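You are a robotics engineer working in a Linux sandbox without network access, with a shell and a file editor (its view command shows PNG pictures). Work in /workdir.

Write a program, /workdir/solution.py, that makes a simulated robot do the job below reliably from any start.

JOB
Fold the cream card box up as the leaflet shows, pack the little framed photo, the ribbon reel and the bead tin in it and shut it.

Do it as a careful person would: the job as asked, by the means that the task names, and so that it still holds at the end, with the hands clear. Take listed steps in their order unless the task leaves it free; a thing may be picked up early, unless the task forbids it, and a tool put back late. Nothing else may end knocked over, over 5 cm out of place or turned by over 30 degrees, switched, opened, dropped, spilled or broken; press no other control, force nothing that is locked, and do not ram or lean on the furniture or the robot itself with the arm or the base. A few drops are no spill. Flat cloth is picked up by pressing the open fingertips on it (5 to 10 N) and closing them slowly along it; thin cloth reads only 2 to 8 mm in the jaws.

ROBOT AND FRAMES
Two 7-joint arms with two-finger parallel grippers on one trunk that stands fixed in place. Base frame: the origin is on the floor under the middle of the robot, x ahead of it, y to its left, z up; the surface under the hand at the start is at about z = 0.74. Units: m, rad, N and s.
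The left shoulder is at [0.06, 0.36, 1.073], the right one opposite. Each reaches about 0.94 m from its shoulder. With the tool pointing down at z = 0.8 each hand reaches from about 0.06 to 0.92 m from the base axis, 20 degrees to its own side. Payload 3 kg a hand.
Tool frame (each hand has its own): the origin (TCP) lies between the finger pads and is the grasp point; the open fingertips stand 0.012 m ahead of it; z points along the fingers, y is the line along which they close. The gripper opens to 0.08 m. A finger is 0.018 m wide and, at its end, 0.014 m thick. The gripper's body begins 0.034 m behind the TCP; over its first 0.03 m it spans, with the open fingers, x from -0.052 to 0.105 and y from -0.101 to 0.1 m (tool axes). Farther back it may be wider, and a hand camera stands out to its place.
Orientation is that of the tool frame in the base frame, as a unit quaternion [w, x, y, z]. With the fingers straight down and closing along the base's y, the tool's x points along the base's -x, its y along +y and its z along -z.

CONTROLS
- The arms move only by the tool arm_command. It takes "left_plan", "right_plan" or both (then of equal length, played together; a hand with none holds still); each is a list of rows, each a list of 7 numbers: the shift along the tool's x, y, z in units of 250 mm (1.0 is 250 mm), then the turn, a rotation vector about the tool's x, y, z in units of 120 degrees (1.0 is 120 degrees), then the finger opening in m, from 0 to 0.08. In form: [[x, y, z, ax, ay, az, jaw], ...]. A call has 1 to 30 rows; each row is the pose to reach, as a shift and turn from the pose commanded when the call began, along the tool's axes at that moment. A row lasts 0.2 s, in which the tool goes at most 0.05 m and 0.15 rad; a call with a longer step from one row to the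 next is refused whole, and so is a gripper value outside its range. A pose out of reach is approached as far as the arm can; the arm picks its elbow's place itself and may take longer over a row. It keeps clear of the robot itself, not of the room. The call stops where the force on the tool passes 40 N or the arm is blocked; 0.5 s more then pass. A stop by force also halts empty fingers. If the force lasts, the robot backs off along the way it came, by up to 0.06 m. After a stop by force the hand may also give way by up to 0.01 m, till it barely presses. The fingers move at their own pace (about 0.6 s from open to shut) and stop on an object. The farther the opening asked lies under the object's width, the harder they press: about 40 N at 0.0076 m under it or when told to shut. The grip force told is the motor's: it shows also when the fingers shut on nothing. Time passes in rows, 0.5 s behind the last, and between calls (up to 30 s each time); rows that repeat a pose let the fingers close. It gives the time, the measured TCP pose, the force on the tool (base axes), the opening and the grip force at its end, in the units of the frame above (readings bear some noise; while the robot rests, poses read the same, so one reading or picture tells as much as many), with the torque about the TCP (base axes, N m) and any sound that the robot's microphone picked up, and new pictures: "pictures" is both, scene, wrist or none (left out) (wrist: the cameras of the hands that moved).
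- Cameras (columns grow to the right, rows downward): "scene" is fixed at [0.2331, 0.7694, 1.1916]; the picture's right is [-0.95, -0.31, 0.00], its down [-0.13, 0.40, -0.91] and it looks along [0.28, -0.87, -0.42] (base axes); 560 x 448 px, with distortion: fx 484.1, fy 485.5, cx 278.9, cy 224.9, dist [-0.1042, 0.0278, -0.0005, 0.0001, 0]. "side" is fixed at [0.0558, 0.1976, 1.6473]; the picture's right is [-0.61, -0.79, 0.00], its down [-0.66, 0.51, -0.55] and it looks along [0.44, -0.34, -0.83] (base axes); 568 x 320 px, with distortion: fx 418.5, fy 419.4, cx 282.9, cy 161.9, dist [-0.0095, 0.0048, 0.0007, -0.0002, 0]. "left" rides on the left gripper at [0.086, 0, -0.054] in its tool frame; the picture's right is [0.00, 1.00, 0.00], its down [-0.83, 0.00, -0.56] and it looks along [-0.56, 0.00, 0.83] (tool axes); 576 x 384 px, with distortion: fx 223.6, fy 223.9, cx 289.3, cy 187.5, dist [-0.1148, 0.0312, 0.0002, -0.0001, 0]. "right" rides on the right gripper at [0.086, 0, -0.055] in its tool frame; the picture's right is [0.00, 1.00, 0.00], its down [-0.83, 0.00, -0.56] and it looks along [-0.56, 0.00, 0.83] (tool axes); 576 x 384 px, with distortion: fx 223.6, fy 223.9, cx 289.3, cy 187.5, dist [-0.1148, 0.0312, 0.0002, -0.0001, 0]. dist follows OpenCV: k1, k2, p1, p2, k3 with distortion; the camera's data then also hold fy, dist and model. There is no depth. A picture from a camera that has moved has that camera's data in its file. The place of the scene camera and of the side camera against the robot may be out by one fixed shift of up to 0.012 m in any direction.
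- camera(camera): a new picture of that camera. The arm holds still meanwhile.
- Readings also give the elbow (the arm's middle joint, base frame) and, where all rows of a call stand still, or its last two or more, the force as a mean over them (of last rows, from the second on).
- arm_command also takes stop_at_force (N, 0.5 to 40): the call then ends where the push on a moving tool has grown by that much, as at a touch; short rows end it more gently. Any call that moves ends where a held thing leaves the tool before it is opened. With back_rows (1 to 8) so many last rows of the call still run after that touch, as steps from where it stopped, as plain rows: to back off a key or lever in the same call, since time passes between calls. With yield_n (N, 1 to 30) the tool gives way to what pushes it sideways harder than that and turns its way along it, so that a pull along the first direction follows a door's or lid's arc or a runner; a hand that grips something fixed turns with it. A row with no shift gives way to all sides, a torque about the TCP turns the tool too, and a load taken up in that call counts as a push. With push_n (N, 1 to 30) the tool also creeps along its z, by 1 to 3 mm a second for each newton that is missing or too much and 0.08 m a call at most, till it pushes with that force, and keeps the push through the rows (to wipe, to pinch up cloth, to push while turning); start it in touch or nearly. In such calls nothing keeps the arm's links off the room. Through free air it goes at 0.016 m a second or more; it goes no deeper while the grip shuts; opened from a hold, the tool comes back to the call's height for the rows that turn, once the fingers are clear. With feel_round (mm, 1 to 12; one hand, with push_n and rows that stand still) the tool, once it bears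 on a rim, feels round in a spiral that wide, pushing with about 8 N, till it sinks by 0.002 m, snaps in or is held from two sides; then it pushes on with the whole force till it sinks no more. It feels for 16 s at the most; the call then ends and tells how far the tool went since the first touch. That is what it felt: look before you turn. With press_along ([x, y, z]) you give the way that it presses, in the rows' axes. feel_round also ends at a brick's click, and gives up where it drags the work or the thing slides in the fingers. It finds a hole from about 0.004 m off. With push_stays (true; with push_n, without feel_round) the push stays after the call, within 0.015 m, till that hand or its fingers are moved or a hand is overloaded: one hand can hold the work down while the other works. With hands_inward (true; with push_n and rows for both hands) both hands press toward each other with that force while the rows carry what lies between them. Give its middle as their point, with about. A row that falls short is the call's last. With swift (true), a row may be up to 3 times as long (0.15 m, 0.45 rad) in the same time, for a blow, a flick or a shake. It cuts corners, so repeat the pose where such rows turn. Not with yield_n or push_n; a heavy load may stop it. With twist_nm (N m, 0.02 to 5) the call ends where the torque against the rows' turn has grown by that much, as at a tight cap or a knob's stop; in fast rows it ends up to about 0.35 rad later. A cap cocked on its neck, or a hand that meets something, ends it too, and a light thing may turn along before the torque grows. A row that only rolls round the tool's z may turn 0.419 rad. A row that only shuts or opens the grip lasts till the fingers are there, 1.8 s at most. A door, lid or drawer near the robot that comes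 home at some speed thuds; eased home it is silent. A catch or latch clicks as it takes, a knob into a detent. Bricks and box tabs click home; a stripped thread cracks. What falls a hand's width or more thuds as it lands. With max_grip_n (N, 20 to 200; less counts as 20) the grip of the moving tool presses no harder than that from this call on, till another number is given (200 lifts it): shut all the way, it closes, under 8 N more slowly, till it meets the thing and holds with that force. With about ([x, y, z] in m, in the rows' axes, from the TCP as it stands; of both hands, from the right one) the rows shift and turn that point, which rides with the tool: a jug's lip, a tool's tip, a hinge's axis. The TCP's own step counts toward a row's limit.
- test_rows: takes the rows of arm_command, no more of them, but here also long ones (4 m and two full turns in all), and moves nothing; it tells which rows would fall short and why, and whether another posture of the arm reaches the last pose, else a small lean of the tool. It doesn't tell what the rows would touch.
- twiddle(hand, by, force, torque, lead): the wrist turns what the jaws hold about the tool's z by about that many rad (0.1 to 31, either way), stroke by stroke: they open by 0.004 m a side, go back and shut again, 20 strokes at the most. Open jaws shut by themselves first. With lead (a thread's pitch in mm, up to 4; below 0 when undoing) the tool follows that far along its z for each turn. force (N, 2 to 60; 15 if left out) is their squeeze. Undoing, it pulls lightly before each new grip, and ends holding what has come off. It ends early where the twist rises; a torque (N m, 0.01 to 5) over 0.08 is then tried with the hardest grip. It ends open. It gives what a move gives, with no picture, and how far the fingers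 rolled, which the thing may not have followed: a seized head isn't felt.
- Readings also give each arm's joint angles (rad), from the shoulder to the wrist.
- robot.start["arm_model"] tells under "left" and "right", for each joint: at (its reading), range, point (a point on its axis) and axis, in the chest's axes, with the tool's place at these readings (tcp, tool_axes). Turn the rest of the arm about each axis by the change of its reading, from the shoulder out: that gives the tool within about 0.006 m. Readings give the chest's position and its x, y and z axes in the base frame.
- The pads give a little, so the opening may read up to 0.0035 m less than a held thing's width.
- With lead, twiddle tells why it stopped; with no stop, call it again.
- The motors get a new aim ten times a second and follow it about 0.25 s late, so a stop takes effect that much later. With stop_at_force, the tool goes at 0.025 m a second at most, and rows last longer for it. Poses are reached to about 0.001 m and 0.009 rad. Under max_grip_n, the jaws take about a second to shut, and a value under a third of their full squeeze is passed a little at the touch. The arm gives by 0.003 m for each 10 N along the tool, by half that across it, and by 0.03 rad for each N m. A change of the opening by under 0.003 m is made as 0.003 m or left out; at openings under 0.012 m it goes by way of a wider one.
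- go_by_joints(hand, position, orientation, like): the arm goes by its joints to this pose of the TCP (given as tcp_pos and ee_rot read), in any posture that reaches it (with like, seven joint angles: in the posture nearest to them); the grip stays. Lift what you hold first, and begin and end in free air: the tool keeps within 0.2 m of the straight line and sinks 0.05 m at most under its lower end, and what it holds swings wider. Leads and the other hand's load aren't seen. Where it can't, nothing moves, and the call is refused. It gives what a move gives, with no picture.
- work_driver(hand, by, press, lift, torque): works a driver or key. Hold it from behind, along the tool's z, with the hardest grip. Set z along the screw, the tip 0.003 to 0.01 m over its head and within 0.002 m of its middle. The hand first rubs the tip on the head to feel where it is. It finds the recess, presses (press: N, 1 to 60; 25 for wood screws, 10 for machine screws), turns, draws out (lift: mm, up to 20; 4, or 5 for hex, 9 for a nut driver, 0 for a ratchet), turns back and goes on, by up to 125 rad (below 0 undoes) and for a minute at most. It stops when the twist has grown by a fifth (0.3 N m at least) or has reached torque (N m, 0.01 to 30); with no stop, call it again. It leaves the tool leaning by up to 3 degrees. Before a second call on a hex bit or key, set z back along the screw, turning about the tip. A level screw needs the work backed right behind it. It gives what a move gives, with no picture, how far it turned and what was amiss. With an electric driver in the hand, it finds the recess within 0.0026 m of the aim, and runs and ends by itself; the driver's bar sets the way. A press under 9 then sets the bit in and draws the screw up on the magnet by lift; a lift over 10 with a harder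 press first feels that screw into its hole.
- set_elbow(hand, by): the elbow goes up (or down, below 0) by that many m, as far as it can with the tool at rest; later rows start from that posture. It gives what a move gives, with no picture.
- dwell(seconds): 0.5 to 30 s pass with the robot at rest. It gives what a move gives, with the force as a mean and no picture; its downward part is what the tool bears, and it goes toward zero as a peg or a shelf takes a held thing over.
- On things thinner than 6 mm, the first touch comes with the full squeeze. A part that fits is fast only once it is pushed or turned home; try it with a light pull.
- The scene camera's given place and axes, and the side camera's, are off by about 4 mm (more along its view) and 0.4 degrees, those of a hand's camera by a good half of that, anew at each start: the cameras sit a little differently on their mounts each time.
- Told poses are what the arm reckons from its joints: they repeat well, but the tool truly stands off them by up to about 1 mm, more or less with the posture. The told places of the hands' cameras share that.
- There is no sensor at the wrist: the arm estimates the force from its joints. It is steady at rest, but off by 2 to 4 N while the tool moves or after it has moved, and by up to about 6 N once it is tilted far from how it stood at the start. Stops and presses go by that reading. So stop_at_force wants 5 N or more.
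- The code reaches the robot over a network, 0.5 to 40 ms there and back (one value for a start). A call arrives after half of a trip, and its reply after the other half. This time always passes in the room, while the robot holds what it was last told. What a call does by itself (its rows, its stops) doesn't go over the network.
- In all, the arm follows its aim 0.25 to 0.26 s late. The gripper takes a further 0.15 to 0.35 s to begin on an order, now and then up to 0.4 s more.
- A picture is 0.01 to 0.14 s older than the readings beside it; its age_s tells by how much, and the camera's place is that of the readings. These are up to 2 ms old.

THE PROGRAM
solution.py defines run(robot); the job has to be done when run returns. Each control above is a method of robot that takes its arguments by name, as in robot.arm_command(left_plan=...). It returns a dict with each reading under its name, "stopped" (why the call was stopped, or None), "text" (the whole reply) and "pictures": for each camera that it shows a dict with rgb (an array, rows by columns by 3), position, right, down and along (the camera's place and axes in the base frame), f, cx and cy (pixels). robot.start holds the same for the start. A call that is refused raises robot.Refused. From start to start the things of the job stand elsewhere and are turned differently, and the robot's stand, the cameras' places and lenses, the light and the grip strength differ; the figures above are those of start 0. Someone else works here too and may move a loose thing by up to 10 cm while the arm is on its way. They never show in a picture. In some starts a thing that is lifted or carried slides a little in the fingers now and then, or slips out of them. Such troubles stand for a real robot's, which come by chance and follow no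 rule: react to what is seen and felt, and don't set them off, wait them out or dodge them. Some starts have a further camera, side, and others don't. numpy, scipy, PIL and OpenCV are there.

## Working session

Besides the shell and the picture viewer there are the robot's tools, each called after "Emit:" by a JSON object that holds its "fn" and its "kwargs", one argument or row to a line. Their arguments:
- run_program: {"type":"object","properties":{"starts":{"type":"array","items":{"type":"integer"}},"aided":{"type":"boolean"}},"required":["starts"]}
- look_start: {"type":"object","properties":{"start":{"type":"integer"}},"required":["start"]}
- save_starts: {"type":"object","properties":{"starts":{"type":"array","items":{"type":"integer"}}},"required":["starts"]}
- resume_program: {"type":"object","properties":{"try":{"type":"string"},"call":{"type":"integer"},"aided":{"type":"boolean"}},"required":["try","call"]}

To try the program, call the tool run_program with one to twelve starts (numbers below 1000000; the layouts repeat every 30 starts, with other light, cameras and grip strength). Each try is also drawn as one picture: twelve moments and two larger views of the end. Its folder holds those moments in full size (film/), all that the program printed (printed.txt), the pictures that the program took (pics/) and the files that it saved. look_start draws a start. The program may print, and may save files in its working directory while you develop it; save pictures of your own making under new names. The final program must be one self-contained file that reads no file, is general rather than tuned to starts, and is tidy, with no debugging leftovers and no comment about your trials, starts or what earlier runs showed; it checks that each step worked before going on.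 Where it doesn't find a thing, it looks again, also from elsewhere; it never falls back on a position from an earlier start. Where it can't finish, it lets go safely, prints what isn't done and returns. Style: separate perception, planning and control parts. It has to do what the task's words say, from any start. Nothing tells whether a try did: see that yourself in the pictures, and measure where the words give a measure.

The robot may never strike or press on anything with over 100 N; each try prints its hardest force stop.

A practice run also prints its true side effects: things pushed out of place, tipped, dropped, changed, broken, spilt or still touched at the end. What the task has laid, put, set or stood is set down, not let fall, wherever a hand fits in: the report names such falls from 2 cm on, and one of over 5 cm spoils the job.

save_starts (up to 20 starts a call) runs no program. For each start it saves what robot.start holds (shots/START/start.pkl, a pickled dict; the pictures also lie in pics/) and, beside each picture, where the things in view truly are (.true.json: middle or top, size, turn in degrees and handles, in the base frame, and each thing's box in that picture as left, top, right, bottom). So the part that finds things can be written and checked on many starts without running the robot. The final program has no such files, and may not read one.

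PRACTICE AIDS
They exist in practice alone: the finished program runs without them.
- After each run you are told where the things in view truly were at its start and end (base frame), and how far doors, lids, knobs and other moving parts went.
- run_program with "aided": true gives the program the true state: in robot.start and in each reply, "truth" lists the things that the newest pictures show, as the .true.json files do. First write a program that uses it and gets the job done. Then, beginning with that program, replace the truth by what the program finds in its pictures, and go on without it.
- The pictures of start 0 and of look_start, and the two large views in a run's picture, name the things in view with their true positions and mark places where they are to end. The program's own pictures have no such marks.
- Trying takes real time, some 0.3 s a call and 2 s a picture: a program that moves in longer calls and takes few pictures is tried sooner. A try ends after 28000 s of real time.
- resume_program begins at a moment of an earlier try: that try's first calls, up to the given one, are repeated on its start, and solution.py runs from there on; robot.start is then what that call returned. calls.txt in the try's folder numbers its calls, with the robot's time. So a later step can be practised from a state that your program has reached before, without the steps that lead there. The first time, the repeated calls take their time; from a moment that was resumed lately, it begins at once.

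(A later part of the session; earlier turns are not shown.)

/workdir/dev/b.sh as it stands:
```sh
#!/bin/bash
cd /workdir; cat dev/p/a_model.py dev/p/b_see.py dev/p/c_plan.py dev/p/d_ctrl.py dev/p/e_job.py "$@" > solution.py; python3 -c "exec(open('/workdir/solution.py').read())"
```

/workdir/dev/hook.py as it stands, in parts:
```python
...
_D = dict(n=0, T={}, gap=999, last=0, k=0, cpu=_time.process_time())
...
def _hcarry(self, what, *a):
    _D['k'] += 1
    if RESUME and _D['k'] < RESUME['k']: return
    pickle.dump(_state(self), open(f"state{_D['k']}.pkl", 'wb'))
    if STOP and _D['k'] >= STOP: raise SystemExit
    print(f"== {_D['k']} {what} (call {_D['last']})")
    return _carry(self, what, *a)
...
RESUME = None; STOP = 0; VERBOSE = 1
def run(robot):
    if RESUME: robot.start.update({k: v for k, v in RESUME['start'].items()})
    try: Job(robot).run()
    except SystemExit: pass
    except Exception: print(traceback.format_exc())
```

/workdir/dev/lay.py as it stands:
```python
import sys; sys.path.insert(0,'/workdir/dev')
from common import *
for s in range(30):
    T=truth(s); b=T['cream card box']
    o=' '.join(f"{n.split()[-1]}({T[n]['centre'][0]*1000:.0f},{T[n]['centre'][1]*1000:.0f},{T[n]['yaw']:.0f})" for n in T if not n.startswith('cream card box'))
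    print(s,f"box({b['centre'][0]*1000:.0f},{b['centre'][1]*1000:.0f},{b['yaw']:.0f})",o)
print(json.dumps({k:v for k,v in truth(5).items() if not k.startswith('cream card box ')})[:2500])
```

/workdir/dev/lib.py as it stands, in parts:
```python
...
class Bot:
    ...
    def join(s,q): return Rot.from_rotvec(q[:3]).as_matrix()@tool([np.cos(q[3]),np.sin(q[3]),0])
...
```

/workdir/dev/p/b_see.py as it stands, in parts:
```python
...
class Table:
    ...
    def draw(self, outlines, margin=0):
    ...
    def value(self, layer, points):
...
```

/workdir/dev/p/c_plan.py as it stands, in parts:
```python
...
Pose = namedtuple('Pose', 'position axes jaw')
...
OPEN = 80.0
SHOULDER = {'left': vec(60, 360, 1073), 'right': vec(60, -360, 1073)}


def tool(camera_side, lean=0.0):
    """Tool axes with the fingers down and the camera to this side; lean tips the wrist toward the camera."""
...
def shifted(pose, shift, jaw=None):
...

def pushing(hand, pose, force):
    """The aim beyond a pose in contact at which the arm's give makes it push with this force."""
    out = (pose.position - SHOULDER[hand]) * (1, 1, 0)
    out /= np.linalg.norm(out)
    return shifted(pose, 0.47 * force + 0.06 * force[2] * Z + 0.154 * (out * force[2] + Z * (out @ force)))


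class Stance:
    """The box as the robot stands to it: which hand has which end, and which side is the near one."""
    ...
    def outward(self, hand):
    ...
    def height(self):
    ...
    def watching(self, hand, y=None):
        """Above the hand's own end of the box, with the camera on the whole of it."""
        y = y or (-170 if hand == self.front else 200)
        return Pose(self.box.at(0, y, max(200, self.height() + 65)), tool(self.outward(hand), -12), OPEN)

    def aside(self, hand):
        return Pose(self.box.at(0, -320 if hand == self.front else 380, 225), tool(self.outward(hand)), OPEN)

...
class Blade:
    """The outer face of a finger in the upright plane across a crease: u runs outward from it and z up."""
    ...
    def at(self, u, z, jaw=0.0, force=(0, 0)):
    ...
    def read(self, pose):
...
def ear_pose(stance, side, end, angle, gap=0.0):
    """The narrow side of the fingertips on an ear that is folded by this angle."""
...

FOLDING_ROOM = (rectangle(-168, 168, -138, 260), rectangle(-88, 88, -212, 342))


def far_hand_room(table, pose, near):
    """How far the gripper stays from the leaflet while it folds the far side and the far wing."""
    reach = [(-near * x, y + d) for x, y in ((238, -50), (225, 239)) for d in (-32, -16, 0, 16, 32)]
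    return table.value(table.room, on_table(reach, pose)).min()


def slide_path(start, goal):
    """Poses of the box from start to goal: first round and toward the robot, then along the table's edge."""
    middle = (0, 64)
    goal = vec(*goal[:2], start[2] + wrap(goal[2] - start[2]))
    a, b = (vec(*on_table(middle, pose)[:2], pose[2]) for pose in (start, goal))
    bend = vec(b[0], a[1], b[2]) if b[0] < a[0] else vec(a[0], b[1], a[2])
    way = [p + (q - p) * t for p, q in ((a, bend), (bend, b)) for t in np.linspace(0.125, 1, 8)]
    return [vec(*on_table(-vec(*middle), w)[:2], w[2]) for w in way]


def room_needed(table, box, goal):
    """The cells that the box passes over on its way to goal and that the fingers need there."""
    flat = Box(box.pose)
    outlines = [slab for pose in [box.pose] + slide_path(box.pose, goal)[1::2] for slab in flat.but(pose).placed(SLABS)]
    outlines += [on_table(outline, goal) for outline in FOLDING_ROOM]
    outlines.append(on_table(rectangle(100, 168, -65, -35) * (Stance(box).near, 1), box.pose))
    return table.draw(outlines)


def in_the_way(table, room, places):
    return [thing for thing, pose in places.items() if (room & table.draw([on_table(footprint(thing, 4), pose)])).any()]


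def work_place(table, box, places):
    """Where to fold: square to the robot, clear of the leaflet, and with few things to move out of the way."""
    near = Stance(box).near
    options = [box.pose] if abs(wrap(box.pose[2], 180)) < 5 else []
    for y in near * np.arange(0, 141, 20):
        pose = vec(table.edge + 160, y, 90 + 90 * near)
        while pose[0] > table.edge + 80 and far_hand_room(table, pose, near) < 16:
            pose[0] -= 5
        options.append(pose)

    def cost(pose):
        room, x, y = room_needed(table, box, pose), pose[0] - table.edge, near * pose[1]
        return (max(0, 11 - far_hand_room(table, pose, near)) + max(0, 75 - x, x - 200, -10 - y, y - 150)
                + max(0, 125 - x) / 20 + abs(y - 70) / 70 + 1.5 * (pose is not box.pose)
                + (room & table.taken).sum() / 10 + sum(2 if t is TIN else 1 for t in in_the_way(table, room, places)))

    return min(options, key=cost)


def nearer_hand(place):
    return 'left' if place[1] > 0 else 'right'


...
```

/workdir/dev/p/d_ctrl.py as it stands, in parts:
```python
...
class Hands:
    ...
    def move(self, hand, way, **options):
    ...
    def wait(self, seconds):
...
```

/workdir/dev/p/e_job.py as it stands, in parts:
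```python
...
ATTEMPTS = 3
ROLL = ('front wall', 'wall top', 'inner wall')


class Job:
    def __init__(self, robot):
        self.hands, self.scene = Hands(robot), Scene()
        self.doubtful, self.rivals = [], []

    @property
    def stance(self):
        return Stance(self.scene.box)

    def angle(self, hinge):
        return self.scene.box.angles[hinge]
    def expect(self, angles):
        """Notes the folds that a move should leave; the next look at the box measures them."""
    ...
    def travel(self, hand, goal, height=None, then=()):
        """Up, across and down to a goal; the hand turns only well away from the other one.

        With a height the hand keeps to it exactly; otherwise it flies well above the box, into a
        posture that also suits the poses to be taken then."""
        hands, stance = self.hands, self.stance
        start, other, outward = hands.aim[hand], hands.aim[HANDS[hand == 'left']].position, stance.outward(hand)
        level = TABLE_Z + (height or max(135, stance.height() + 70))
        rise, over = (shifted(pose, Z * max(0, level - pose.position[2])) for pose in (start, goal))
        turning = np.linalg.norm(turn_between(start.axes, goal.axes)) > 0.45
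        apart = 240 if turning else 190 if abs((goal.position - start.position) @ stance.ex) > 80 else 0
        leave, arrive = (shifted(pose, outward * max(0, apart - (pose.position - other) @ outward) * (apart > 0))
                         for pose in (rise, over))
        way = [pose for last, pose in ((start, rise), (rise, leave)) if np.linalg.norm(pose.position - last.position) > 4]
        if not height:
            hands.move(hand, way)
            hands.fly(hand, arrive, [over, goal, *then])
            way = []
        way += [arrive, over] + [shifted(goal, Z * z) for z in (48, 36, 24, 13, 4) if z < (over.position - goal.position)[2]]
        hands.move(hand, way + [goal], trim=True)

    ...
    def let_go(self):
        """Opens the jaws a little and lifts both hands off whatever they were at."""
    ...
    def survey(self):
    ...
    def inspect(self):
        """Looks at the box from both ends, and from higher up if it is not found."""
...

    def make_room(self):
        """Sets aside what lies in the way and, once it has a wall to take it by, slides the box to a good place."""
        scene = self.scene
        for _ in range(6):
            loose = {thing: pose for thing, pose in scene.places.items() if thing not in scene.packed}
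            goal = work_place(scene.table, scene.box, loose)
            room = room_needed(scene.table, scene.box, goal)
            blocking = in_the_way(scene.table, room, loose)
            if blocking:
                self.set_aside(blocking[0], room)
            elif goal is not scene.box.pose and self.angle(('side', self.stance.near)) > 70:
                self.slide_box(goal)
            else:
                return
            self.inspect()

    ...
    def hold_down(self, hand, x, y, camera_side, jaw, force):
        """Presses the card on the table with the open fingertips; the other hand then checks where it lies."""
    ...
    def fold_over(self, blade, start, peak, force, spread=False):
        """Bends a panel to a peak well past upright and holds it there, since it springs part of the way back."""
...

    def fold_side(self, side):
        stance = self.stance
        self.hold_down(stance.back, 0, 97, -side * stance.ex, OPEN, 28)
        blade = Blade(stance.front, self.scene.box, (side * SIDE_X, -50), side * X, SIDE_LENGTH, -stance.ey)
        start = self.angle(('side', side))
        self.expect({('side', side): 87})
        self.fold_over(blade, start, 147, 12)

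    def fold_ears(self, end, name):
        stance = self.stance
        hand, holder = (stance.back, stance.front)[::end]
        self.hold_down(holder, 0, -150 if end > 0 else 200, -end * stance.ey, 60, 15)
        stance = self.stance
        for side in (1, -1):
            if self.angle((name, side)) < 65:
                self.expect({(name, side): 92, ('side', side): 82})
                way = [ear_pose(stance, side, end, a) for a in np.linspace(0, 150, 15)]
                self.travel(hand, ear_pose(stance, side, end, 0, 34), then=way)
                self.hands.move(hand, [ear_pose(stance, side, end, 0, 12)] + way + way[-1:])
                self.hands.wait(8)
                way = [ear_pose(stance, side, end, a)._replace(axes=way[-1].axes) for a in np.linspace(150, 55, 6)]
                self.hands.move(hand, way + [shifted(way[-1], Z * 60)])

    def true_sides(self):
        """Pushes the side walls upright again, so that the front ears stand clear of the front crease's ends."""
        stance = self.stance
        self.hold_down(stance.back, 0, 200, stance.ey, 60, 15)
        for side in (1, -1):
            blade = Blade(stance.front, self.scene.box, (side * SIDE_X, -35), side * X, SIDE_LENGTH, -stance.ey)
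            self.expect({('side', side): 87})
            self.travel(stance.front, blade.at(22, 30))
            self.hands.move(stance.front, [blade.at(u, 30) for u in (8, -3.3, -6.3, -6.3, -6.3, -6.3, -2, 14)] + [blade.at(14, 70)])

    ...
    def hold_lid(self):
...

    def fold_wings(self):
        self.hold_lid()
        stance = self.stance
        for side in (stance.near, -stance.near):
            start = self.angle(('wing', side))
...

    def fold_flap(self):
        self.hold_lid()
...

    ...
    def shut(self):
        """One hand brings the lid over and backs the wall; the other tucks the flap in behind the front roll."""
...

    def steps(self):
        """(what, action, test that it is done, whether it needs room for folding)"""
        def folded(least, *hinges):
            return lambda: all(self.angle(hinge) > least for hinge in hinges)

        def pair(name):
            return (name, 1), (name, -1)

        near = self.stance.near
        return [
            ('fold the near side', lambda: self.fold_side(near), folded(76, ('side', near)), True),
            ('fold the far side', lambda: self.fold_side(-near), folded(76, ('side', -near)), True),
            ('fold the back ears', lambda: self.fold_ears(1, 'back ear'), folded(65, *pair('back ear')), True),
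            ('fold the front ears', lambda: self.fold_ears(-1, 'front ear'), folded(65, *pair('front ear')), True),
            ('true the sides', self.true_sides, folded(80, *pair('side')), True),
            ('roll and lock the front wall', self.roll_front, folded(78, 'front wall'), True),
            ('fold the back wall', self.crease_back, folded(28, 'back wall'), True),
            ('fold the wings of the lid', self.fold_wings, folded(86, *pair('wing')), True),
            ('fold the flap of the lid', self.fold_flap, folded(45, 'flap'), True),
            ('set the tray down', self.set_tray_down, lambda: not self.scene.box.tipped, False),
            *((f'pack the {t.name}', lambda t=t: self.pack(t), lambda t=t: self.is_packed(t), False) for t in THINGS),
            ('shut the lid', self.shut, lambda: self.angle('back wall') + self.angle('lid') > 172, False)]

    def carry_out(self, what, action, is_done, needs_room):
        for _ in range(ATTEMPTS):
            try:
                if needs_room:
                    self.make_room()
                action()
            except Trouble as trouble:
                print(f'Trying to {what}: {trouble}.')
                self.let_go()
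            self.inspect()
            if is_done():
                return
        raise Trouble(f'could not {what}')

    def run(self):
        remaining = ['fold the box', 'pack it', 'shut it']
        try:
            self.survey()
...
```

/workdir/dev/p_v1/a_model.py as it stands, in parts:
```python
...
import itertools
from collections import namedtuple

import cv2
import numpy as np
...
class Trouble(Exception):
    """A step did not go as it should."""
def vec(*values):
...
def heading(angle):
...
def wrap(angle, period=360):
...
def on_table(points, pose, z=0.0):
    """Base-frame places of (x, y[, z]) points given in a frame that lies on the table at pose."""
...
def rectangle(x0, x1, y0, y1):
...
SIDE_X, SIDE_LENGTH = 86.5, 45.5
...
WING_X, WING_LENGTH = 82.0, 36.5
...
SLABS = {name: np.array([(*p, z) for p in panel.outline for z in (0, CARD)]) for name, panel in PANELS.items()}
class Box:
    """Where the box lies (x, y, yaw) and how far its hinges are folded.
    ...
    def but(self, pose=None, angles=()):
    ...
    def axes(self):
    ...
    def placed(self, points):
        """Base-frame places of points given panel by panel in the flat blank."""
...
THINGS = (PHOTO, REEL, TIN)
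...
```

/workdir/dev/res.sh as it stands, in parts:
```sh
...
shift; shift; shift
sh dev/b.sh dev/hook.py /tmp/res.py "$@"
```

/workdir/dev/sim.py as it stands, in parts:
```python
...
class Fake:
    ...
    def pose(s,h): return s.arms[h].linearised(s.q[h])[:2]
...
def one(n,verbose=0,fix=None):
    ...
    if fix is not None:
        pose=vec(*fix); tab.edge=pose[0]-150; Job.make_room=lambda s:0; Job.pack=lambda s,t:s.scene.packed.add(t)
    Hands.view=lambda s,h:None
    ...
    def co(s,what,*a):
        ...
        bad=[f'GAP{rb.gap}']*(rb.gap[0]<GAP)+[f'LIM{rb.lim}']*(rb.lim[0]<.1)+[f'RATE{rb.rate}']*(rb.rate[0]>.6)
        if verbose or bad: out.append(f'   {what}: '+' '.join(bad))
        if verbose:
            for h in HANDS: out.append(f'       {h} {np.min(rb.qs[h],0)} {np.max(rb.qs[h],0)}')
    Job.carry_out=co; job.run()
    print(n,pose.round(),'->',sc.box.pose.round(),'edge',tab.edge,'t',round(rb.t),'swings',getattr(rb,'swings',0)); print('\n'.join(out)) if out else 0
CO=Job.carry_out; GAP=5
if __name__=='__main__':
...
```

View /workdir/out/m2.png

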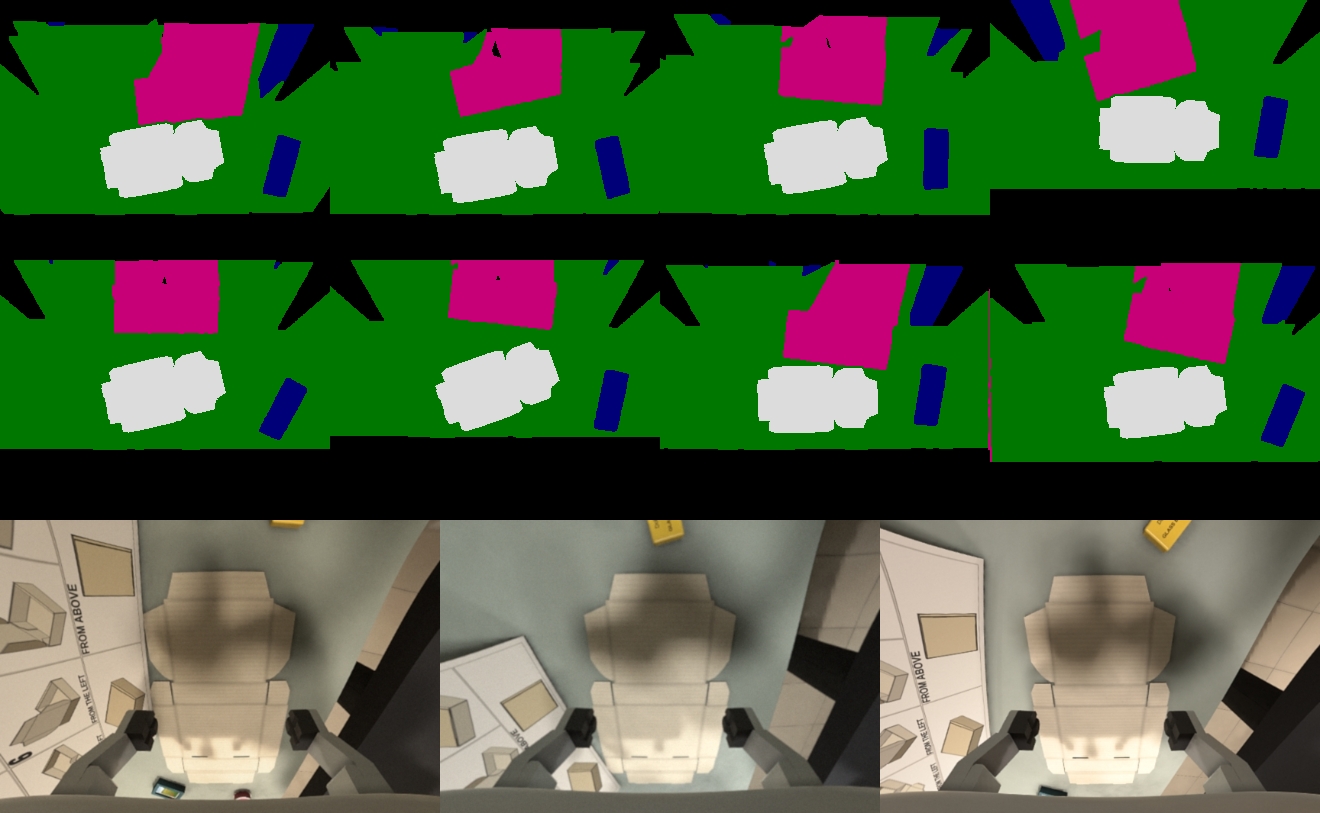

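```bash
cd /workdir; python3 - <<'EOF'
p='dev/p/c_plan.py'; s=open(p).read()
a=s.index("FOLDING_ROOM = "); b=s.index("def slide_path")
s=s[:a]+'''FOLDING_ROOM = (rectangle(-168, 168, -138, 260), rectangle(-88, 88, -212, 342))
WRIST_RANGE = (325, 745)          # level distances from the shoulder at which the wrist moves freely
# For folding each kind of panel: how far out and along the box the wrist stands, and how far out the hand reaches
REACH = {'side': (150, -50, 238), 'back ear': (156, 111, 222), 'front ear': (156, -111, 222), 'wing': (140, 270, 225),
         'front wall': (38, -195, 130), 'back wall': (0, -90, 100), 'flap': (38, 320, 130)}


def off_shoulder(hand, pose):
    """The pose, moved outward if it would bring the wrist too near the shoulder."""
    out = (pose.position - 227 * pose.axes[:, 2] - SHOULDER[hand]) * (1, 1, 0)
    return shifted(pose, out * max(0, (WRIST_RANGE[0] + 15) / np.linalg.norm(out) - 1))


def shortfall(table, box, hinges):
    """By how much the room before the leaflet and the arms' reach fall short for folding these hinges."""
    stance, lack = Stance(box), 0.0
    for hinge in hinges:
        name, side = hinge if isinstance(hinge, tuple) else (hinge, stance.near)
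        wrist, y, hand = REACH[name]
        room = table.value(table.room, on_table([(side * hand, y + d) for d in range(-60, 41, 20)], box.pose)).min()
        span = np.linalg.norm((box.at(side * wrist, y, 0) - SHOULDER[stance.front if y < 0 else stance.back])[:2])
        lack = max(lack, 13 - room, WRIST_RANGE[0] - span, span - WRIST_RANGE[1])
    return lack


'''+s[b:]
a=s.index("def room_needed"); b=s.index("def in_the_way")
s=s[:a]+'''def swept(table, box, goal):
    """The cells that the box passes over on its way to goal."""
    return table.draw([slab for pose in [box.pose] + slide_path(box.pose, goal)[1::2] for slab in box.but(pose).placed(SLABS)])


def room_needed(table, box, goal):
    """The cells that the box passes over on its way to goal and that the fingers need here and there."""
    outlines = [on_table(outline, goal) for outline in FOLDING_ROOM]
    outlines.append(on_table(rectangle(100, 168, -65, -35) * (Stance(box).near, 1), box.pose))
    return swept(table, box, goal) | table.draw(outlines)


'''+s[b:]
a=s.index("def work_place"); b=s.index("def nearer_hand")
s=s[:a]+'''def work_place(table, box, places, folds):
    """Where the box should lie for the first of these folds, and if it can be for the later ones too."""
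    near = Stance(box).near

    def own_cost(pose):
        x, y = pose[0] - table.edge, near * pose[1]
        lacks = np.array([shortfall(table, box.but(pose), hinges) for hinges in folds])
        later = np.maximum.accumulate(np.minimum(lacks / 4, 1)).mean()
        return (lacks[0] / 2 + 3 * later + max(0, 75 - x, -30 - y, y - 210) + max(0, 140 - x) / 40 + abs(y - 60) / 150
                + max(0, abs(wrap(pose[2], 180)) - 5) / 2 + 1.5 * (pose is not box.pose))

    def full_cost(pose):
        room = room_needed(table, box, pose)
        overlap = (room & table.taken & ~table.tall).sum() + (swept(table, box, pose) & table.tall).sum()
        return own_cost(pose) + overlap / 4 + 0.6 * len(in_the_way(table, room, places))

    columns = [[vec(table.edge + x, near * y, 90 + 90 * near) for x in range(80, 231, 10)] for y in range(-20, 201, 20)]
    options = [pose for column in columns for pose in sorted(column, key=own_cost)[:3]]
    return min([box.pose] + options, key=full_cost)


'''+s[b:]
open(p,'w').write(s)

p='dev/p/e_job.py'; s=open(p).read()
s=s.replace("""        way = [pose for last, pose in ((start, rise)""","""        rise, leave, arrive, over = (off_shoulder(hand, pose) for pose in (rise, leave, arrive, over))
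        way = [pose for last, pose in ((start, rise)""")
s=s.replace("def make_room(self):","def make_room(self, folds):").replace("work_place(scene.table, scene.box, loose)","work_place(scene.table, scene.box, loose, folds)")
a=s.index("    def fold_ears("); b=s.index("    def true_sides")
s=s[:a]+'''    def fold_ear(self, hinge):
        name, side = hinge
        end, stance = 1 if name == 'back ear' else -1, self.stance
        hand, holder = (stance.back, stance.front)[::end]
        self.hold_down(holder, 0, -150 if end > 0 else 200, -end * stance.ey, 60, 15)
        stance = self.stance
        self.expect({hinge: 92, ('side', side): 84})
        way = [ear_pose(stance, side, end, a) for a in np.linspace(0, 150, 15)]
        self.travel(hand, ear_pose(stance, side, end, 0, 21), then=way)
        self.hands.move(hand, [ear_pose(stance, side, end, 0, 12)] + way + way[-1:])
        self.hands.wait(8)
        way = [ear_pose(stance, side, end, a)._replace(axes=way[-1].axes) for a in np.linspace(150, 55, 6)]
        self.hands.move(hand, way + [shifted(way[-1], Z * 60)])

'''+s[b:]
a=s.index("    def fold_wings("); b=s.index("    def fold_flap")
s=s[:a]+'''    def fold_wing(self, hinge):
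        self.hold_lid()
        stance, side, start = self.stance, hinge[1], self.angle(hinge)
        self.expect({hinge: 94})
        blade = Blade(stance.back, stance.box, (side * WING_X, 239), side * X, WING_LENGTH, stance.ey, 10)
        self.fold_over(blade, start, 156, 7)

'''+s[b:]
s=s.replace('''    def fold_side(self, side):
        stance = self.stance
''','''    def fold_side(self, hinge):
        stance, side = self.stance, hinge[1]
''').replace("""        start = self.angle(('side', side))
        self.expect({('side', side): 87})
""","""        start = self.angle(hinge)
        self.expect({hinge: 87})
""")
a=s.index("    def steps("); b=s.index("def run(robot)")
s=s[:a]+'''    def steps(self):
        def folding(what, action, least, *hinges):
            return Step(what, action, lambda: all(self.angle(hinge) > least for hinge in hinges), hinges)

        def pair(name, action, least):
            return [folding(f'fold the {which} {name}', partial(action, (name, side)), least, (name, side))
                    for which, side in (('near', self.stance.near), ('far', -self.stance.near))]

        return [
            *pair('side', self.fold_side, 76), *pair('back ear', self.fold_ear, 65), *pair('front ear', self.fold_ear, 65),
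            folding('true the sides', self.true_sides, 80, ('side', 1), ('side', -1)),
            folding('roll and lock the front wall', self.roll_front, 78, 'front wall'),
            folding('fold the back wall', self.crease_back, 28, 'back wall'),
            *pair('wing', self.fold_wing, 86), folding('fold the flap', self.fold_flap, 45, 'flap'),
            Step('set the tray down', self.set_tray_down, lambda: not self.scene.box.tipped, ()),
            *(Step(f'pack the {t.name}', partial(self.pack, t), partial(self.is_packed, t), ()) for t in THINGS),
            Step('shut the lid', self.shut, lambda: self.angle('back wall') + self.angle('lid') > 172, ())]

    def carry_out(self, step, later):
        for _ in range(ATTEMPTS):
            try:
                if step.hinges:
                    self.make_room([s.hinges for s in (step, *later) if s.hinges])
                step.action()
            except Trouble as trouble:
                print(f'Trying to {step.what}: {trouble}.')
                self.let_go()
            self.inspect()
            if step.is_done():
                return
        raise Trouble(f'could not {step.what}')

    def run(self):
        remaining = ['fold the box', 'pack it', 'shut it']
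        try:
            self.survey()
            steps = self.steps()
            for k, step in enumerate(steps):
                remaining = [later.what for later in steps[k:]]
                self.carry_out(step, steps[k + 1:])
            print('The box is folded, packed and shut.')
        except Trouble as trouble:
            print(f'Giving up: {trouble}. Not done: {", ".join(remaining)}.')
            try:
                self.let_go()
            except Trouble as second:
                print(f'The hands could not be lifted clear: {second}.')


'''+s[b:]
s=s.replace("\n\nclass Job:","Step = namedtuple('Step', 'what action is_done hinges')\n\n\nclass Job:").replace("'inner wall')\nStep","'inner wall')\n\nStep")
open(p,'w').write(s)
p='dev/p/a_model.py'; s=open(p).read()
s=s.replace("from collections import namedtuple\n","from collections import namedtuple\nfrom functools import partial\n"); open(p,'w').write(s)
s=open('dev/hook.py').read()
s=s.replace("""print(f"== {_D['k']} {what} (call""","""print(f"== {_D['k']} {what.what} (call""")
open('dev/hook.py','w').write(s)
s=open('dev/sim.py').read()
s=s.replace("out.append(f'   {what}: '","out.append(f'   {what.what}: '").replace("Job.make_room=lambda s:0","Job.make_room=lambda s,f:0")
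s=s.replace("    Job.carry_out=co;","    log=[]\n    Job.slide_box=lambda s,g:(log.append(tuple(g[:2].astype(int).tolist())),SB(s,g)); Job.set_aside=lambda s,t,r:(log.append(t.name[-4:]),SA(s,t,r))\n    Job.carry_out=co;")
s=s.replace("CO=Job.carry_out;","CO=Job.carry_out; SB=Job.slide_box; SA=Job.set_aside;").replace("'->',sc.box.pose.round()","'->',*log").replace(",'swings',getattr(rb,'swings',0)","")
open('dev/sim.py','w').write(s)
EOF
cat > dev/simall.sh <<'EOF'
cd /workdir; export OMP_NUM_THREADS=1 OPENBLAS_NUM_THREADS=1
(python3 dev/sim.py $(seq 0 14) > /tmp/a.txt 2>&1 & python3 dev/sim.py $(seq 15 29) > /tmp/b.txt 2>&1; wait); cat /tmp/a.txt /tmp/b.txt | grep -v "^The box" | cut -c1-170 | head -${1:-110}
EOF
time sh dev/simall.sh
```

```text
0 [522. -85.   4.] -> hoto (492, -80) (462, -80) edge 332.0 t 777
   fold the flap: LIM(0.07, 'left', 3, 'fold_flap/fold_over/lift_edge') RATE(0.69, 'left', 'inspect/watch')
1 [676.  89. 173.] ->  tin (590, 40) edge 480.0 t 750
2 [609.  -3. 153.] -> (572, 0) edge 432.0 t 728
3 [627. 125. 175.] ->  tin (562, 100) edge 432.0 t 750
4 [609.  97. 167.] -> hoto reel (592, 160) (542, 140) (572, 160) edge 432.0 t 823
5 [ 512.  -13. -177.] ->  tin edge 324.0 t 726
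6 [535. -15. 177.] -> hoto (512, 0) edge 332.0 t 749
7 [496.  52. 190.] -> reel (380, 60) hoto reel (510, 100) (420, 60) edge 280.0 t 852
   fold the near back ear: LIM(0.02, 'right', 7, 'fold_ear')
   fold the flap: RATE(0.61, 'right', 'inspect/watch')
8 [543. 101. 168.] ->  tin (464, 40) reel (444, 140) edge 324.0 t 805
9 [620.  25. 179.] -> reel (494, 60) edge 384.0 t 752
10 [601.  46. 193.] -> (520, 60) edge 380.0 t 728
11 [474.  35. 190.] -> (410, 60)  tin (420, -20) hoto (490, 60) edge 280.0 t 823
12 [ 610.   67. -158.] ->  tin (568, 60) edge 428.0 t 751
13 [673.  26.   8.] ->  tin (588, -40) edge 468.0 t 751
14 [722.  93. 143.] -> reel  tin (590, 40) edge 480.0 t 786
   fold the near side: LIM(-130.49, 'left', 3, 'make_room/set_aside/pick') RATE(80.88, 'left', 'make_room/set_aside/pick')
15 [602. -87.   2.] -> reel (568, -60) edge 428.0 t 750
16 [616.  27. 200.] -> (568, 40) edge 428.0 t 727
17 [510.  37. 190.] -> reel (490, 60) (420, 60) edge 280.0 t 777
   fold the flap: RATE(0.61, 'right', 'inspect/watch')
18 [ 517.   70. -158.] ->  tin (472, 40) (492, 60)  tin (562, 60) edge 332.0 t 828
19 [ 620. -137.  -26.] -> reel (568, -80) edge 428.0 t 751
20 [517.  86. 176.] ->  tin (466, 40)  tin (496, 60) edge 336.0 t 797
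21 [ 633.  129. -169.] ->  tin (558, 60) edge 428.0 t 750
22 [ 618.  -20. -141.] -> reel (564, 20) edge 424.0 t 751
   fold the near side: GAP(-18, 'fold_side/fold_over/lift_edge', 17, 5)
23 [581.  71. 181.] ->  tin (480, 60) (520, 60) (460, 60) edge 380.0 t 803
   fold the flap: RATE(0.99, 'right', 'inspect/watch')
24 [641.  36. 154.] -> reel (568, 60) edge 428.0 t 750
25 [ 712.   19. -167.] -> reel (590, 40) edge 480.0 t 751
26 [ 716.   87. -172.] -> (576, 60) edge 476.0 t 730
27 [ 471. -179.  -18.] -> hoto reel (520, -80) edge 340.0 t 777
28 [567.  -0. 187.] -> hoto reel (492, 60) edge 332.0 t 774
29 [ 565.  -57. -178.] -> reel (516, 0) edge 376.0 t 751
real	9m35.031s
user	18m34.540s
sys	0m0.972s
```

```bash
cd /workdir; python3 dev/lay.py | head -30 | sed 's/inside([^)]*)//; s/leaflet([^)]*)//' | awk '{print}' | cut -c1-110
```

```text
0 box(522,-85,4) photo(601,257,-106) reel(454,310,-71) tin(514,-339,-103)
1 box(676,89,173) photo(755,330,-103) reel(641,355,-68) tin(670,-274,-80)
2 box(609,-3,153) photo(708,222,-86) reel(562,257,-70) tin(600,-403,-76)
3 box(627,125,175) photo(738,387,-107) reel(592,349,-89) tin(646,-232,-72)
4 box(609,97,167) photo(737,325,-92) reel(577,332,-89) tin(612,-283,-105)
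5 box(512,-13,-177) photo(645,230,-71) reel(509,235,-103) tin(553,-365,-85)
6 box(535,-15,177) photo(599,239,-127) reel(501,258,-103) tin(530,-399,-87)
7 box(496,51,-169) photo(597,273,-109) reel(396,273,-64) tin(478,-349,-82) 
8 box(543,101,168) photo(593,353,-87) reel(447,344,-88) tin(542,-287,-97) 
9 box(620,25,179) photo(667,307,-74) reel(530,287,-102) tin(608,-348,-75)
10 box(600,47,-166) photo(678,302,-98) reel(523,307,-113) tin(595,-333,-113)
11 box(474,35,-170) photo(576,297,-83) reel(399,306,-79) tin(478,-336,-67) 
12 box(610,67,-158) photo(718,311,-87) reel(566,340,-103) tin(649,-274,-71)
13 box(673,26,8) photo(779,359,-108) reel(600,403,-95) tin(669,-225,-77) base(641,-364,75)
14 box(722,93,143) photo(769,367,-88) reel(640,305,-92) tin(665,-295,-57)
15 box(602,-87,2) photo(738,277,-82) reel(590,284,-97) tin(634,-335,-109)
16 box(616,28,-160) photo(708,255,-109) reel(590,292,-67) tin(638,-343,-100)
17 box(509,38,-170) photo(580,319,-68) reel(437,266,-73) tin(463,-336,-78)
18 box(517,70,-158) photo(604,315,-101) reel(486,345,-109) tin(542,-277,-123)
19 box(620,-137,-26) photo(702,270,-70) reel(604,203,-104) tin(617,-391,-75) base(689,-524,104)
20 box(517,86,176) photo(622,358,-110) reel(463,337,-101) tin(560,-270,-74)
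21 box(633,129,-169) photo(744,376,-105) reel(565,366,-121) tin(660,-257,-79)
22 box(618,-20,-141) photo(707,216,-107) reel(588,208,-70) tin(602,-366,-85)
23 box(581,71,-179) photo(641,312,-57) reel(498,357,-94) tin(554,-293,-89) 
24 box(641,36,154) photo(730,315,-93) reel(585,292,-80) tin(612,-324,-71)
25 box(712,19,-167) photo(789,295,-106) reel(661,241,-60) tin(693,-351,-86) base(661,-485,74)
26 box(716,87,-172) photo(741,344,-96) reel(625,359,-87) tin(705,-290,-76) base(719,-435,110)
27 box(471,-179,-18) photo(597,177,-64) reel(480,178,-83) tin(553,-449,-67)
28 box(567,0,-173) photo(612,251,-79) reel(484,223,-106) tin(511,-396,-103) 
29 box(565,-57,-178) photo(652,184,-81) reel(543,192,-81) tin(596,-421,-76)
```

```bash
cd /workdir; python3 - <<'EOF'
p='dev/p/c_plan.py'; s=open(p).read()
a=s.index("def off_shoulder"); b=s.index("def slide_path")
s=s[:a]+'''def shortfall(table, poses, hinges):
    """For each pose of the box, by how much the room before the leaflet and the reach fall short for these folds."""
    stance, lack = Stance(Box(poses[0])), np.zeros(len(poses))
    places, ex, ey = poses[:, :2], heading(poses[:, 2]).T, heading(poses[:, 2] + 90).T
    for hinge in hinges:
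        name, side = hinge if isinstance(hinge, tuple) else (hinge, stance.near)
        wrist, y, hand = REACH[name]
        room = np.min([table.value(table.room, places + ex * side * hand + ey * (y + d)) for d in range(-60, 41, 20)], 0)
        span = np.linalg.norm(places + ex * side * wrist + ey * y - SHOULDER[stance.front if y < 0 else stance.back][:2], axis=1)
        lack = np.max([lack, 13 - room, WRIST_RANGE[0] - span, span - WRIST_RANGE[1]], 0)
    return lack


'''+s[b:]
s=s.replace("WRIST_RANGE = (325, 745)          # level distances from the shoulder at which the wrist moves freely\n","")
s=s.replace("""-360, 1073)}
""","""-360, 1073)}
WRIST_RANGE = (325, 745)          # level distances from the shoulder at which the wrist moves freely
""")
s=s.replace('''def pushing(''','''def within_reach(hand, pose):
    """The pose, moved as far as needed to keep the wrist at an easy distance from the shoulder."""
    out = (pose.position - 227 * pose.axes[:, 2] - SHOULDER[hand]) * (1, 1, 0)
    span = np.linalg.norm(out)
    return shifted(pose, out * (np.clip(span, WRIST_RANGE[0] + 15, WRIST_RANGE[1]) / span - 1))


def pushing(''')
s=s.replace("return Pose(self.box.at(0, y, max(200, self.height() + 65)), tool(self.outward(hand), -12), OPEN)",
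 "return within_reach(hand, Pose(self.box.at(0, y, max(200, self.height() + 65)), tool(self.outward(hand), -12), OPEN))")
s=s.replace("return Pose(self.box.at(0, -320 if hand == self.front else 380, 225), tool(self.outward(hand)), OPEN)",
 "return within_reach(hand, Pose(self.box.at(0, -320 if hand == self.front else 380, 225), tool(self.outward(hand)), OPEN))")
s=s.replace("rectangle(100, 168, -65, -35)","rectangle(100, 168, -65, 65)")
a=s.index("def work_place"); b=s.index("def nearer_hand")
s=s[:a]+'''def work_place(table, box, places, folds):
    """Where the box should lie for the first of these folds, so that all of them take few slides."""
    near, columns, slide = Stance(box).near, np.arange(80, 231, 10), 2.0
    poses = np.array([box.pose] + [(table.edge + x, near * y, 90 + 90 * near) for y in range(-20, 201, 20) for x in columns])
    x, y = poses[:, 0] - table.edge, near * poses[:, 1]
    unease = (np.maximum(0, 130 - x) / 500 + abs(y - 60) / 2000 + np.maximum(0, abs(wrap(poses[:, 2], 180)) - 5) / 4
              + np.max([0 * x, 72 - x, -30 - y, y - 210], 0))
    costs = np.zeros(len(poses))
    for hinges in folds[::-1]:
        costs = shortfall(table, poses, hinges) / 2 + unease + np.minimum(costs, costs.min() + slide)

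    def full_cost(k):
        room = room_needed(table, box, poses[k])
        overlap = (room & table.taken & ~table.tall).sum() + (swept(table, box, poses[k]) & table.tall).sum()
        return costs[k] + slide * (k > 0) + overlap / 4 + 0.8 * len(in_the_way(table, room, places))

    if costs[0] < costs.min() + 0.5 and full_cost(0) < costs.min() + slide:
        return box.pose
    rows = costs[1:].reshape(-1, len(columns))
    best = min([0, *(1 + np.arange(len(rows)) * len(columns) + rows.argmin(1))], key=full_cost)
    return poses[best] if best else box.pose


'''+s[b:]
open(p,'w').write(s)
p='dev/p/e_job.py'; s=open(p).read()
s=s.replace("off_shoulder","within_reach")
s=s.replace('''        self.hold_down(stance.back, 0, 97, -side * stance.ex, OPEN, 28)
        blade = Blade(stance.front, self.scene.box, (side * SIDE_X, -50), side * X, SIDE_LENGTH, -stance.ey)
''','''        end = 1 if side * stance.ex[1] * stance.ey[1] > 0.2 else -1
        hand, holder = (stance.back, stance.front)[::end]
        self.hold_down(holder, 0, -97 * end, -side * stance.ex, OPEN, 28)
        blade = Blade(hand, self.scene.box, (side * SIDE_X, 50 * end), side * X, SIDE_LENGTH, end * stance.ey)
''')
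open(p,'w').write(s)
EOF
cat > dev/simall.sh <<'EOF'
cd /workdir; export OMP_NUM_THREADS=1 OPENBLAS_NUM_THREADS=1
(python3 dev/sim.py $1 > /tmp/a.txt 2>&1 & python3 dev/sim.py $2 > /tmp/b.txt 2>&1; wait); cat /tmp/a.txt /tmp/b.txt | grep -v "^The box" | cut -c1-170 | head -100
EOF
time sh dev/simall.sh "7 11 14 22 27" "17 23 16 19 4"; sh dev/b.sh dev/hook.py
```

```text
7 [496.  52. 190.] -> reel (380, 40) hoto reel (510, 100) (410, 60) edge 280.0 t 852
   fold the near back ear: LIM(0.04, 'right', 7, 'fold_ear')
   fold the flap: RATE(0.68, 'right', 'inspect/watch')
11 [474.  35. 190.] -> (410, 60)  tin (410, -20) hoto (490, 60) edge 280.0 t 828
14 [722.  93. 143.] -> reel  tin (590, 40) edge 480.0 t 775
22 [ 618.  -20. -141.] -> reel (554, 20) edge 424.0 t 751
27 [ 471. -179.  -18.] -> hoto reel (520, -120) edge 340.0 t 773
17 [510.  37. 190.] -> reel (490, 60) (410, 60) edge 280.0 t 777
   fold the flap: RATE(0.69, 'right', 'inspect/watch')
23 [581.  71. 181.] ->  tin (480, 40) reel (460, 120) edge 380.0 t 804
   fold the flap: RATE(0.63, 'right', 'inspect/watch')
16 [616.  27. 200.] -> (558, 40) edge 428.0 t 727
19 [ 620. -137.  -26.] -> reel (558, -60) edge 428.0 t 752
4 [609.  97. 167.] -> hoto reel (562, 160) (532, 140) (562, 160) edge 432.0 t 823
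real	1m29.462s
user	2m48.685s
sys	0m0.834s
```

Emit:
{"fn": "run_program", "kwargs": {
  "starts": [5],
  "aided": true
}}

```text
start 5: the program ran to its end; ended at 792 s after 410 calls; force stops 0; side effects: none; picture: runs/066_start5/film.png
truly, at the start (base frame, m): cream card box middle [0.512, -0.013, 0.741], turned -177.0 degrees; little framed photo middle [0.645, 0.23, 0.748], turned -71.0 degrees; cream card box inside top [0.512, -0.014, 0.743], turned -177.0 degrees; ribbon reel middle [0.509, 0.235, 0.749], turned -103.0 degrees; bead tin middle [0.553, -0.365, 0.749], turned -85.0 degrees; cream card box lid middle [0.521, -0.206, 0.741], turned to 0.0 degrees (shut 90.0, open 0.0); cream card box right lid wing middle [0.422, -0.213, 0.741], turned to 0.0 degrees (shut 90.0, open 0.0); cream card box back wall middle [0.516, -0.112, 0.741], turned to -0.0 degrees (shut 90.0, open 0.0); cream card box lid flap middle [0.525, -0.295, 0.741], turned to 0.0 degrees (shut 90.0, open 0.0); cream card box right back ear middle [0.408, -0.117, 0.741], turned to 0.0 degrees (shut 90.0, open 0.0); cream card box left front ear middle [0.616, 0.094, 0.741], turned to -0.0 degrees (shut 90.0, open 0.0); cream card box inner wall middle [0.504, 0.138, 0.741], turned to 0.0 degrees (shut 90.0, open 0.0); cream card box left lid wing middle [0.62, -0.204, 0.741], turned to 0.0 degrees (shut 90.0, open 0.0); cream card box wall top middle [0.506, 0.112, 0.741], turned to -0.0 degrees (shut 90.0, open 0.0); cream card box front wall middle [0.507, 0.086, 0.741], turned to -0.0 degrees (shut 90.0, open 0.0); cream card box left back ear middle [0.625, -0.106, 0.741], turned to 0.0 degrees (shut 90.0, open 0.0)
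truly, at the end (base frame, m): cream card box middle [0.511, -0.009, 0.741], turned -177.0 degrees; little framed photo middle [0.539, 0.006, 0.751], turned -177.0 degrees; cream card box inside top [0.511, -0.011, 0.743], turned -177.0 degrees; ribbon reel middle [0.509, 0.235, 0.749], turned -103.0 degrees; bead tin middle [0.604, -0.401, 0.749], turned -85.0 degrees; cream card box lid flap middle [0.52, -0.23, 0.878], turned to 58.2 degrees (shut 90.0, open 0.0); cream card box lid middle [0.518, -0.176, 0.815], turned to -0.8 degrees (shut 90.0, open 0.0); cream card box right lid wing middle [0.437, -0.171, 0.83], turned to 93.9 degrees (shut 90.0, open 0.0); cream card box left lid wing middle [0.598, -0.164, 0.83], turned to 93.7 degrees (shut 90.0, open 0.0); cream card box wall top middle [0.507, 0.064, 0.787], turned to 84.2 degrees (shut 90.0, open 0.0); cream card box front wall middle [0.507, 0.068, 0.764], turned to 89.4 degrees (shut 90.0, open 0.0); cream card box inner wall middle [0.507, 0.06, 0.765], turned to 94.9 degrees (shut 90.0, open 0.0); cream card box right front ear middle [0.449, 0.062, 0.764], turned to 89.6 degrees (shut 90.0, open 0.0); cream card box left front ear middle [0.566, 0.067, 0.765], turned to 89.6 degrees (shut 90.0, open 0.0); cream card box back wall middle [0.515, -0.103, 0.756], turned to 39.5 degrees (shut 90.0, open 0.0); cream card box left back ear middle [0.575, -0.079, 0.764], turned to 91.0 degrees (shut 90.0, open 0.0)
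truly, parts that move: cream card box lid turns from 90 (shut) to 0 (open) degrees: 0 at the start, -0.9 to 0.2 on the way, -0.8 at the end; cream card box right lid wing turns from 90 (shut) to 0 (open) degrees: 0 at the start, 0 to 158.2 on the way, 93.9 at the end; cream card box back wall turns from 90 (shut) to 0 (open) degrees: -0 at the start, -0 to 42.3 on the way, 39.5 at the end; cream card box lid flap turns from 90 (shut) to 0 (open) degrees: 0 at the start, 0 to 100 on the way, 58.2 at the end; cream card box right back ear turns from 90 (shut) to 0 (open) degrees: 0 at the start, -27.9 to 156.4 on the way, 91.7 at the end; cream card box left front ear turns from 90 (shut) to 0 (open) degrees: -0 at the start, -27.9 to 156.5 on the way, 89.6 at the end; cream card box inner wall turns from 90 (shut) to 0 (open) degrees: 0 at the start, 0 to 101.9 on the way, 94.9 at the end; cream card box left lid wing turns from 90 (shut) to 0 (open) degrees: 0 at the start, 0 to 157.8 on the way, 93.7 at the end
92 LBe=92/92 F=91/89 T=85/85 I=96/94
== 9 fold the back wall (call 204)
[211 t=434 cpu=47]   confirm (90, 0.99) box=[502.6 -15.3 183.8] err=[-0.4 -2.3  0.8] Rs=90 Ls=90 RFe=96 LFe=96/90 RBe=92/93 LBe=92/92 F=91/89 T=85/85 I=96/94
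[225 t=466 cpu=50] inspect (150, 0.71) box=[503.4 -14.  183.3] Rs=91 Ls=92 RFe=96/90 LFe=96/90 RBe=93/92 LBe=92/91 F=91/89 T=85/85 I=96/94 B=43
== 10 fold the near wing (call 223)
[234 t=481 cpu=50]   confirm (58, 0.98) box=[502.8 -14.1 183.3] Rs=91/90 Ls=92/90 RFe=96 LFe=96 RBe=93/92 LBe=92/91 F=91 T=85/85 I=96/94 B=43/42
[253 t=522 cpu=53] inspect (156, 0.74) box=[502.4 -13.  183.7] Rs=90 Ls=92 RFe=96/90 LFe=96/90 RBe=93/92 LBe=93/91 F=91/89 T=85/85 I=96/94 B=43 Rw=93/94
== 11 fold the far wing (call 251)
[262 t=537 cpu=54]   confirm (60, 1.0) box=[502.1 -12.8 183.7] Rs=90/90 Ls=92/90 RFe=96 LFe=96 RBe=93/92 LBe=93/91 F=91 T=85/85 I=96/94 B=43/42 Rw=93/94
[281 t=576 cpu=57] inspect (158, 0.77) box=[500.6 -11.2 183.3] Rs=91 Ls=90 RFe=96/90 LFe=96/90 RBe=93/92 LBe=93/91 F=91/89 T=85/85 I=96/94 B=42 Rw=93/94 Lw=94/94
== 12 fold the flap (call 279)
[290 t=593 cpu=58]   confirm (62, 0.97) box=[500.2 -11.  183.3] Rs=91/90 Ls=90/90 RFe=96 LFe=96 RBe=93/92 LBe=93/91 F=91 T=85/85 I=96/94 B=42/41 Rw=93/94 Lw=94/94
[309 t=636 cpu=62] inspect (163, 0.78) box=[500.4 -10.8 183.2] Rs=91 Ls=91 RFe=96/90 LFe=96/90 RBe=94/92 LBe=94/91 F=91/89 T=85/85 I=96/94 B=42 Fl=58/58 Rw=93/94 Lw=94/94 GAP 6
== 13 set the tray down (call 307)
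[329 t=670 cpu=65] inspect (289, 0.96) box=[501.2 -12.5 183.4] err=[ 0.2 -1.5  0.4] Rs=90 Ls=90 RFe=96/90 LFe=96/90 RBe=94/92 LBe=94 F=91/89 T=85/84 I=96/95 B=40/40 Fl=58/58 Rw=95/94 Lw=96/94
== 14 pack the little framed photo (call 327)
[350 t=704 cpu=67] inspect (285, 0.95) box=[502.1 -12.5 183.2] err=[ 0.1 -2.5  0.2] Rs=90 Ls=90 RFe=96/90 LFe=96/90 RBe=94/92 LBe=94 F=89/89 T=85/84 I=96/95 B=40/40 Fl=59/58 Rw=96/94 Lw=96/94
[380 t=748 cpu=70] inspect (280, 0.95) box=[509.6 -11.1 182.9] err=[-0.4 -2.1 -0.1] Rs=90 Ls=90 RFe=96/90 LFe=96/90 RBe=93/92 LBe=94 F=90/89 T=86/84 I=96/95 B=40/40 Fl=59/58 Rw=95/94 Lw=96/94
[410 t=792 cpu=72] inspect (292, 0.96) box=[510.1 -11.  182.7] err=[-0.9 -2.  -0.3] Rs=90 Ls=89 RFe=96/90 LFe=96/90 RBe=93 LBe=94/91 F=89/89 T=86/84 I=96/95 B=40/40 Fl=59/58 Rw=95/94 Lw=95/94
   TROUBLE at 410 ['<module>:74', 'run:1597', 'run:1502', 'carry_out:1493']
Giving up: could not pack the little framed photo. Not done: pack the little framed photo, pack the ribbon reel, pack the bead tin, shut the lid.
```

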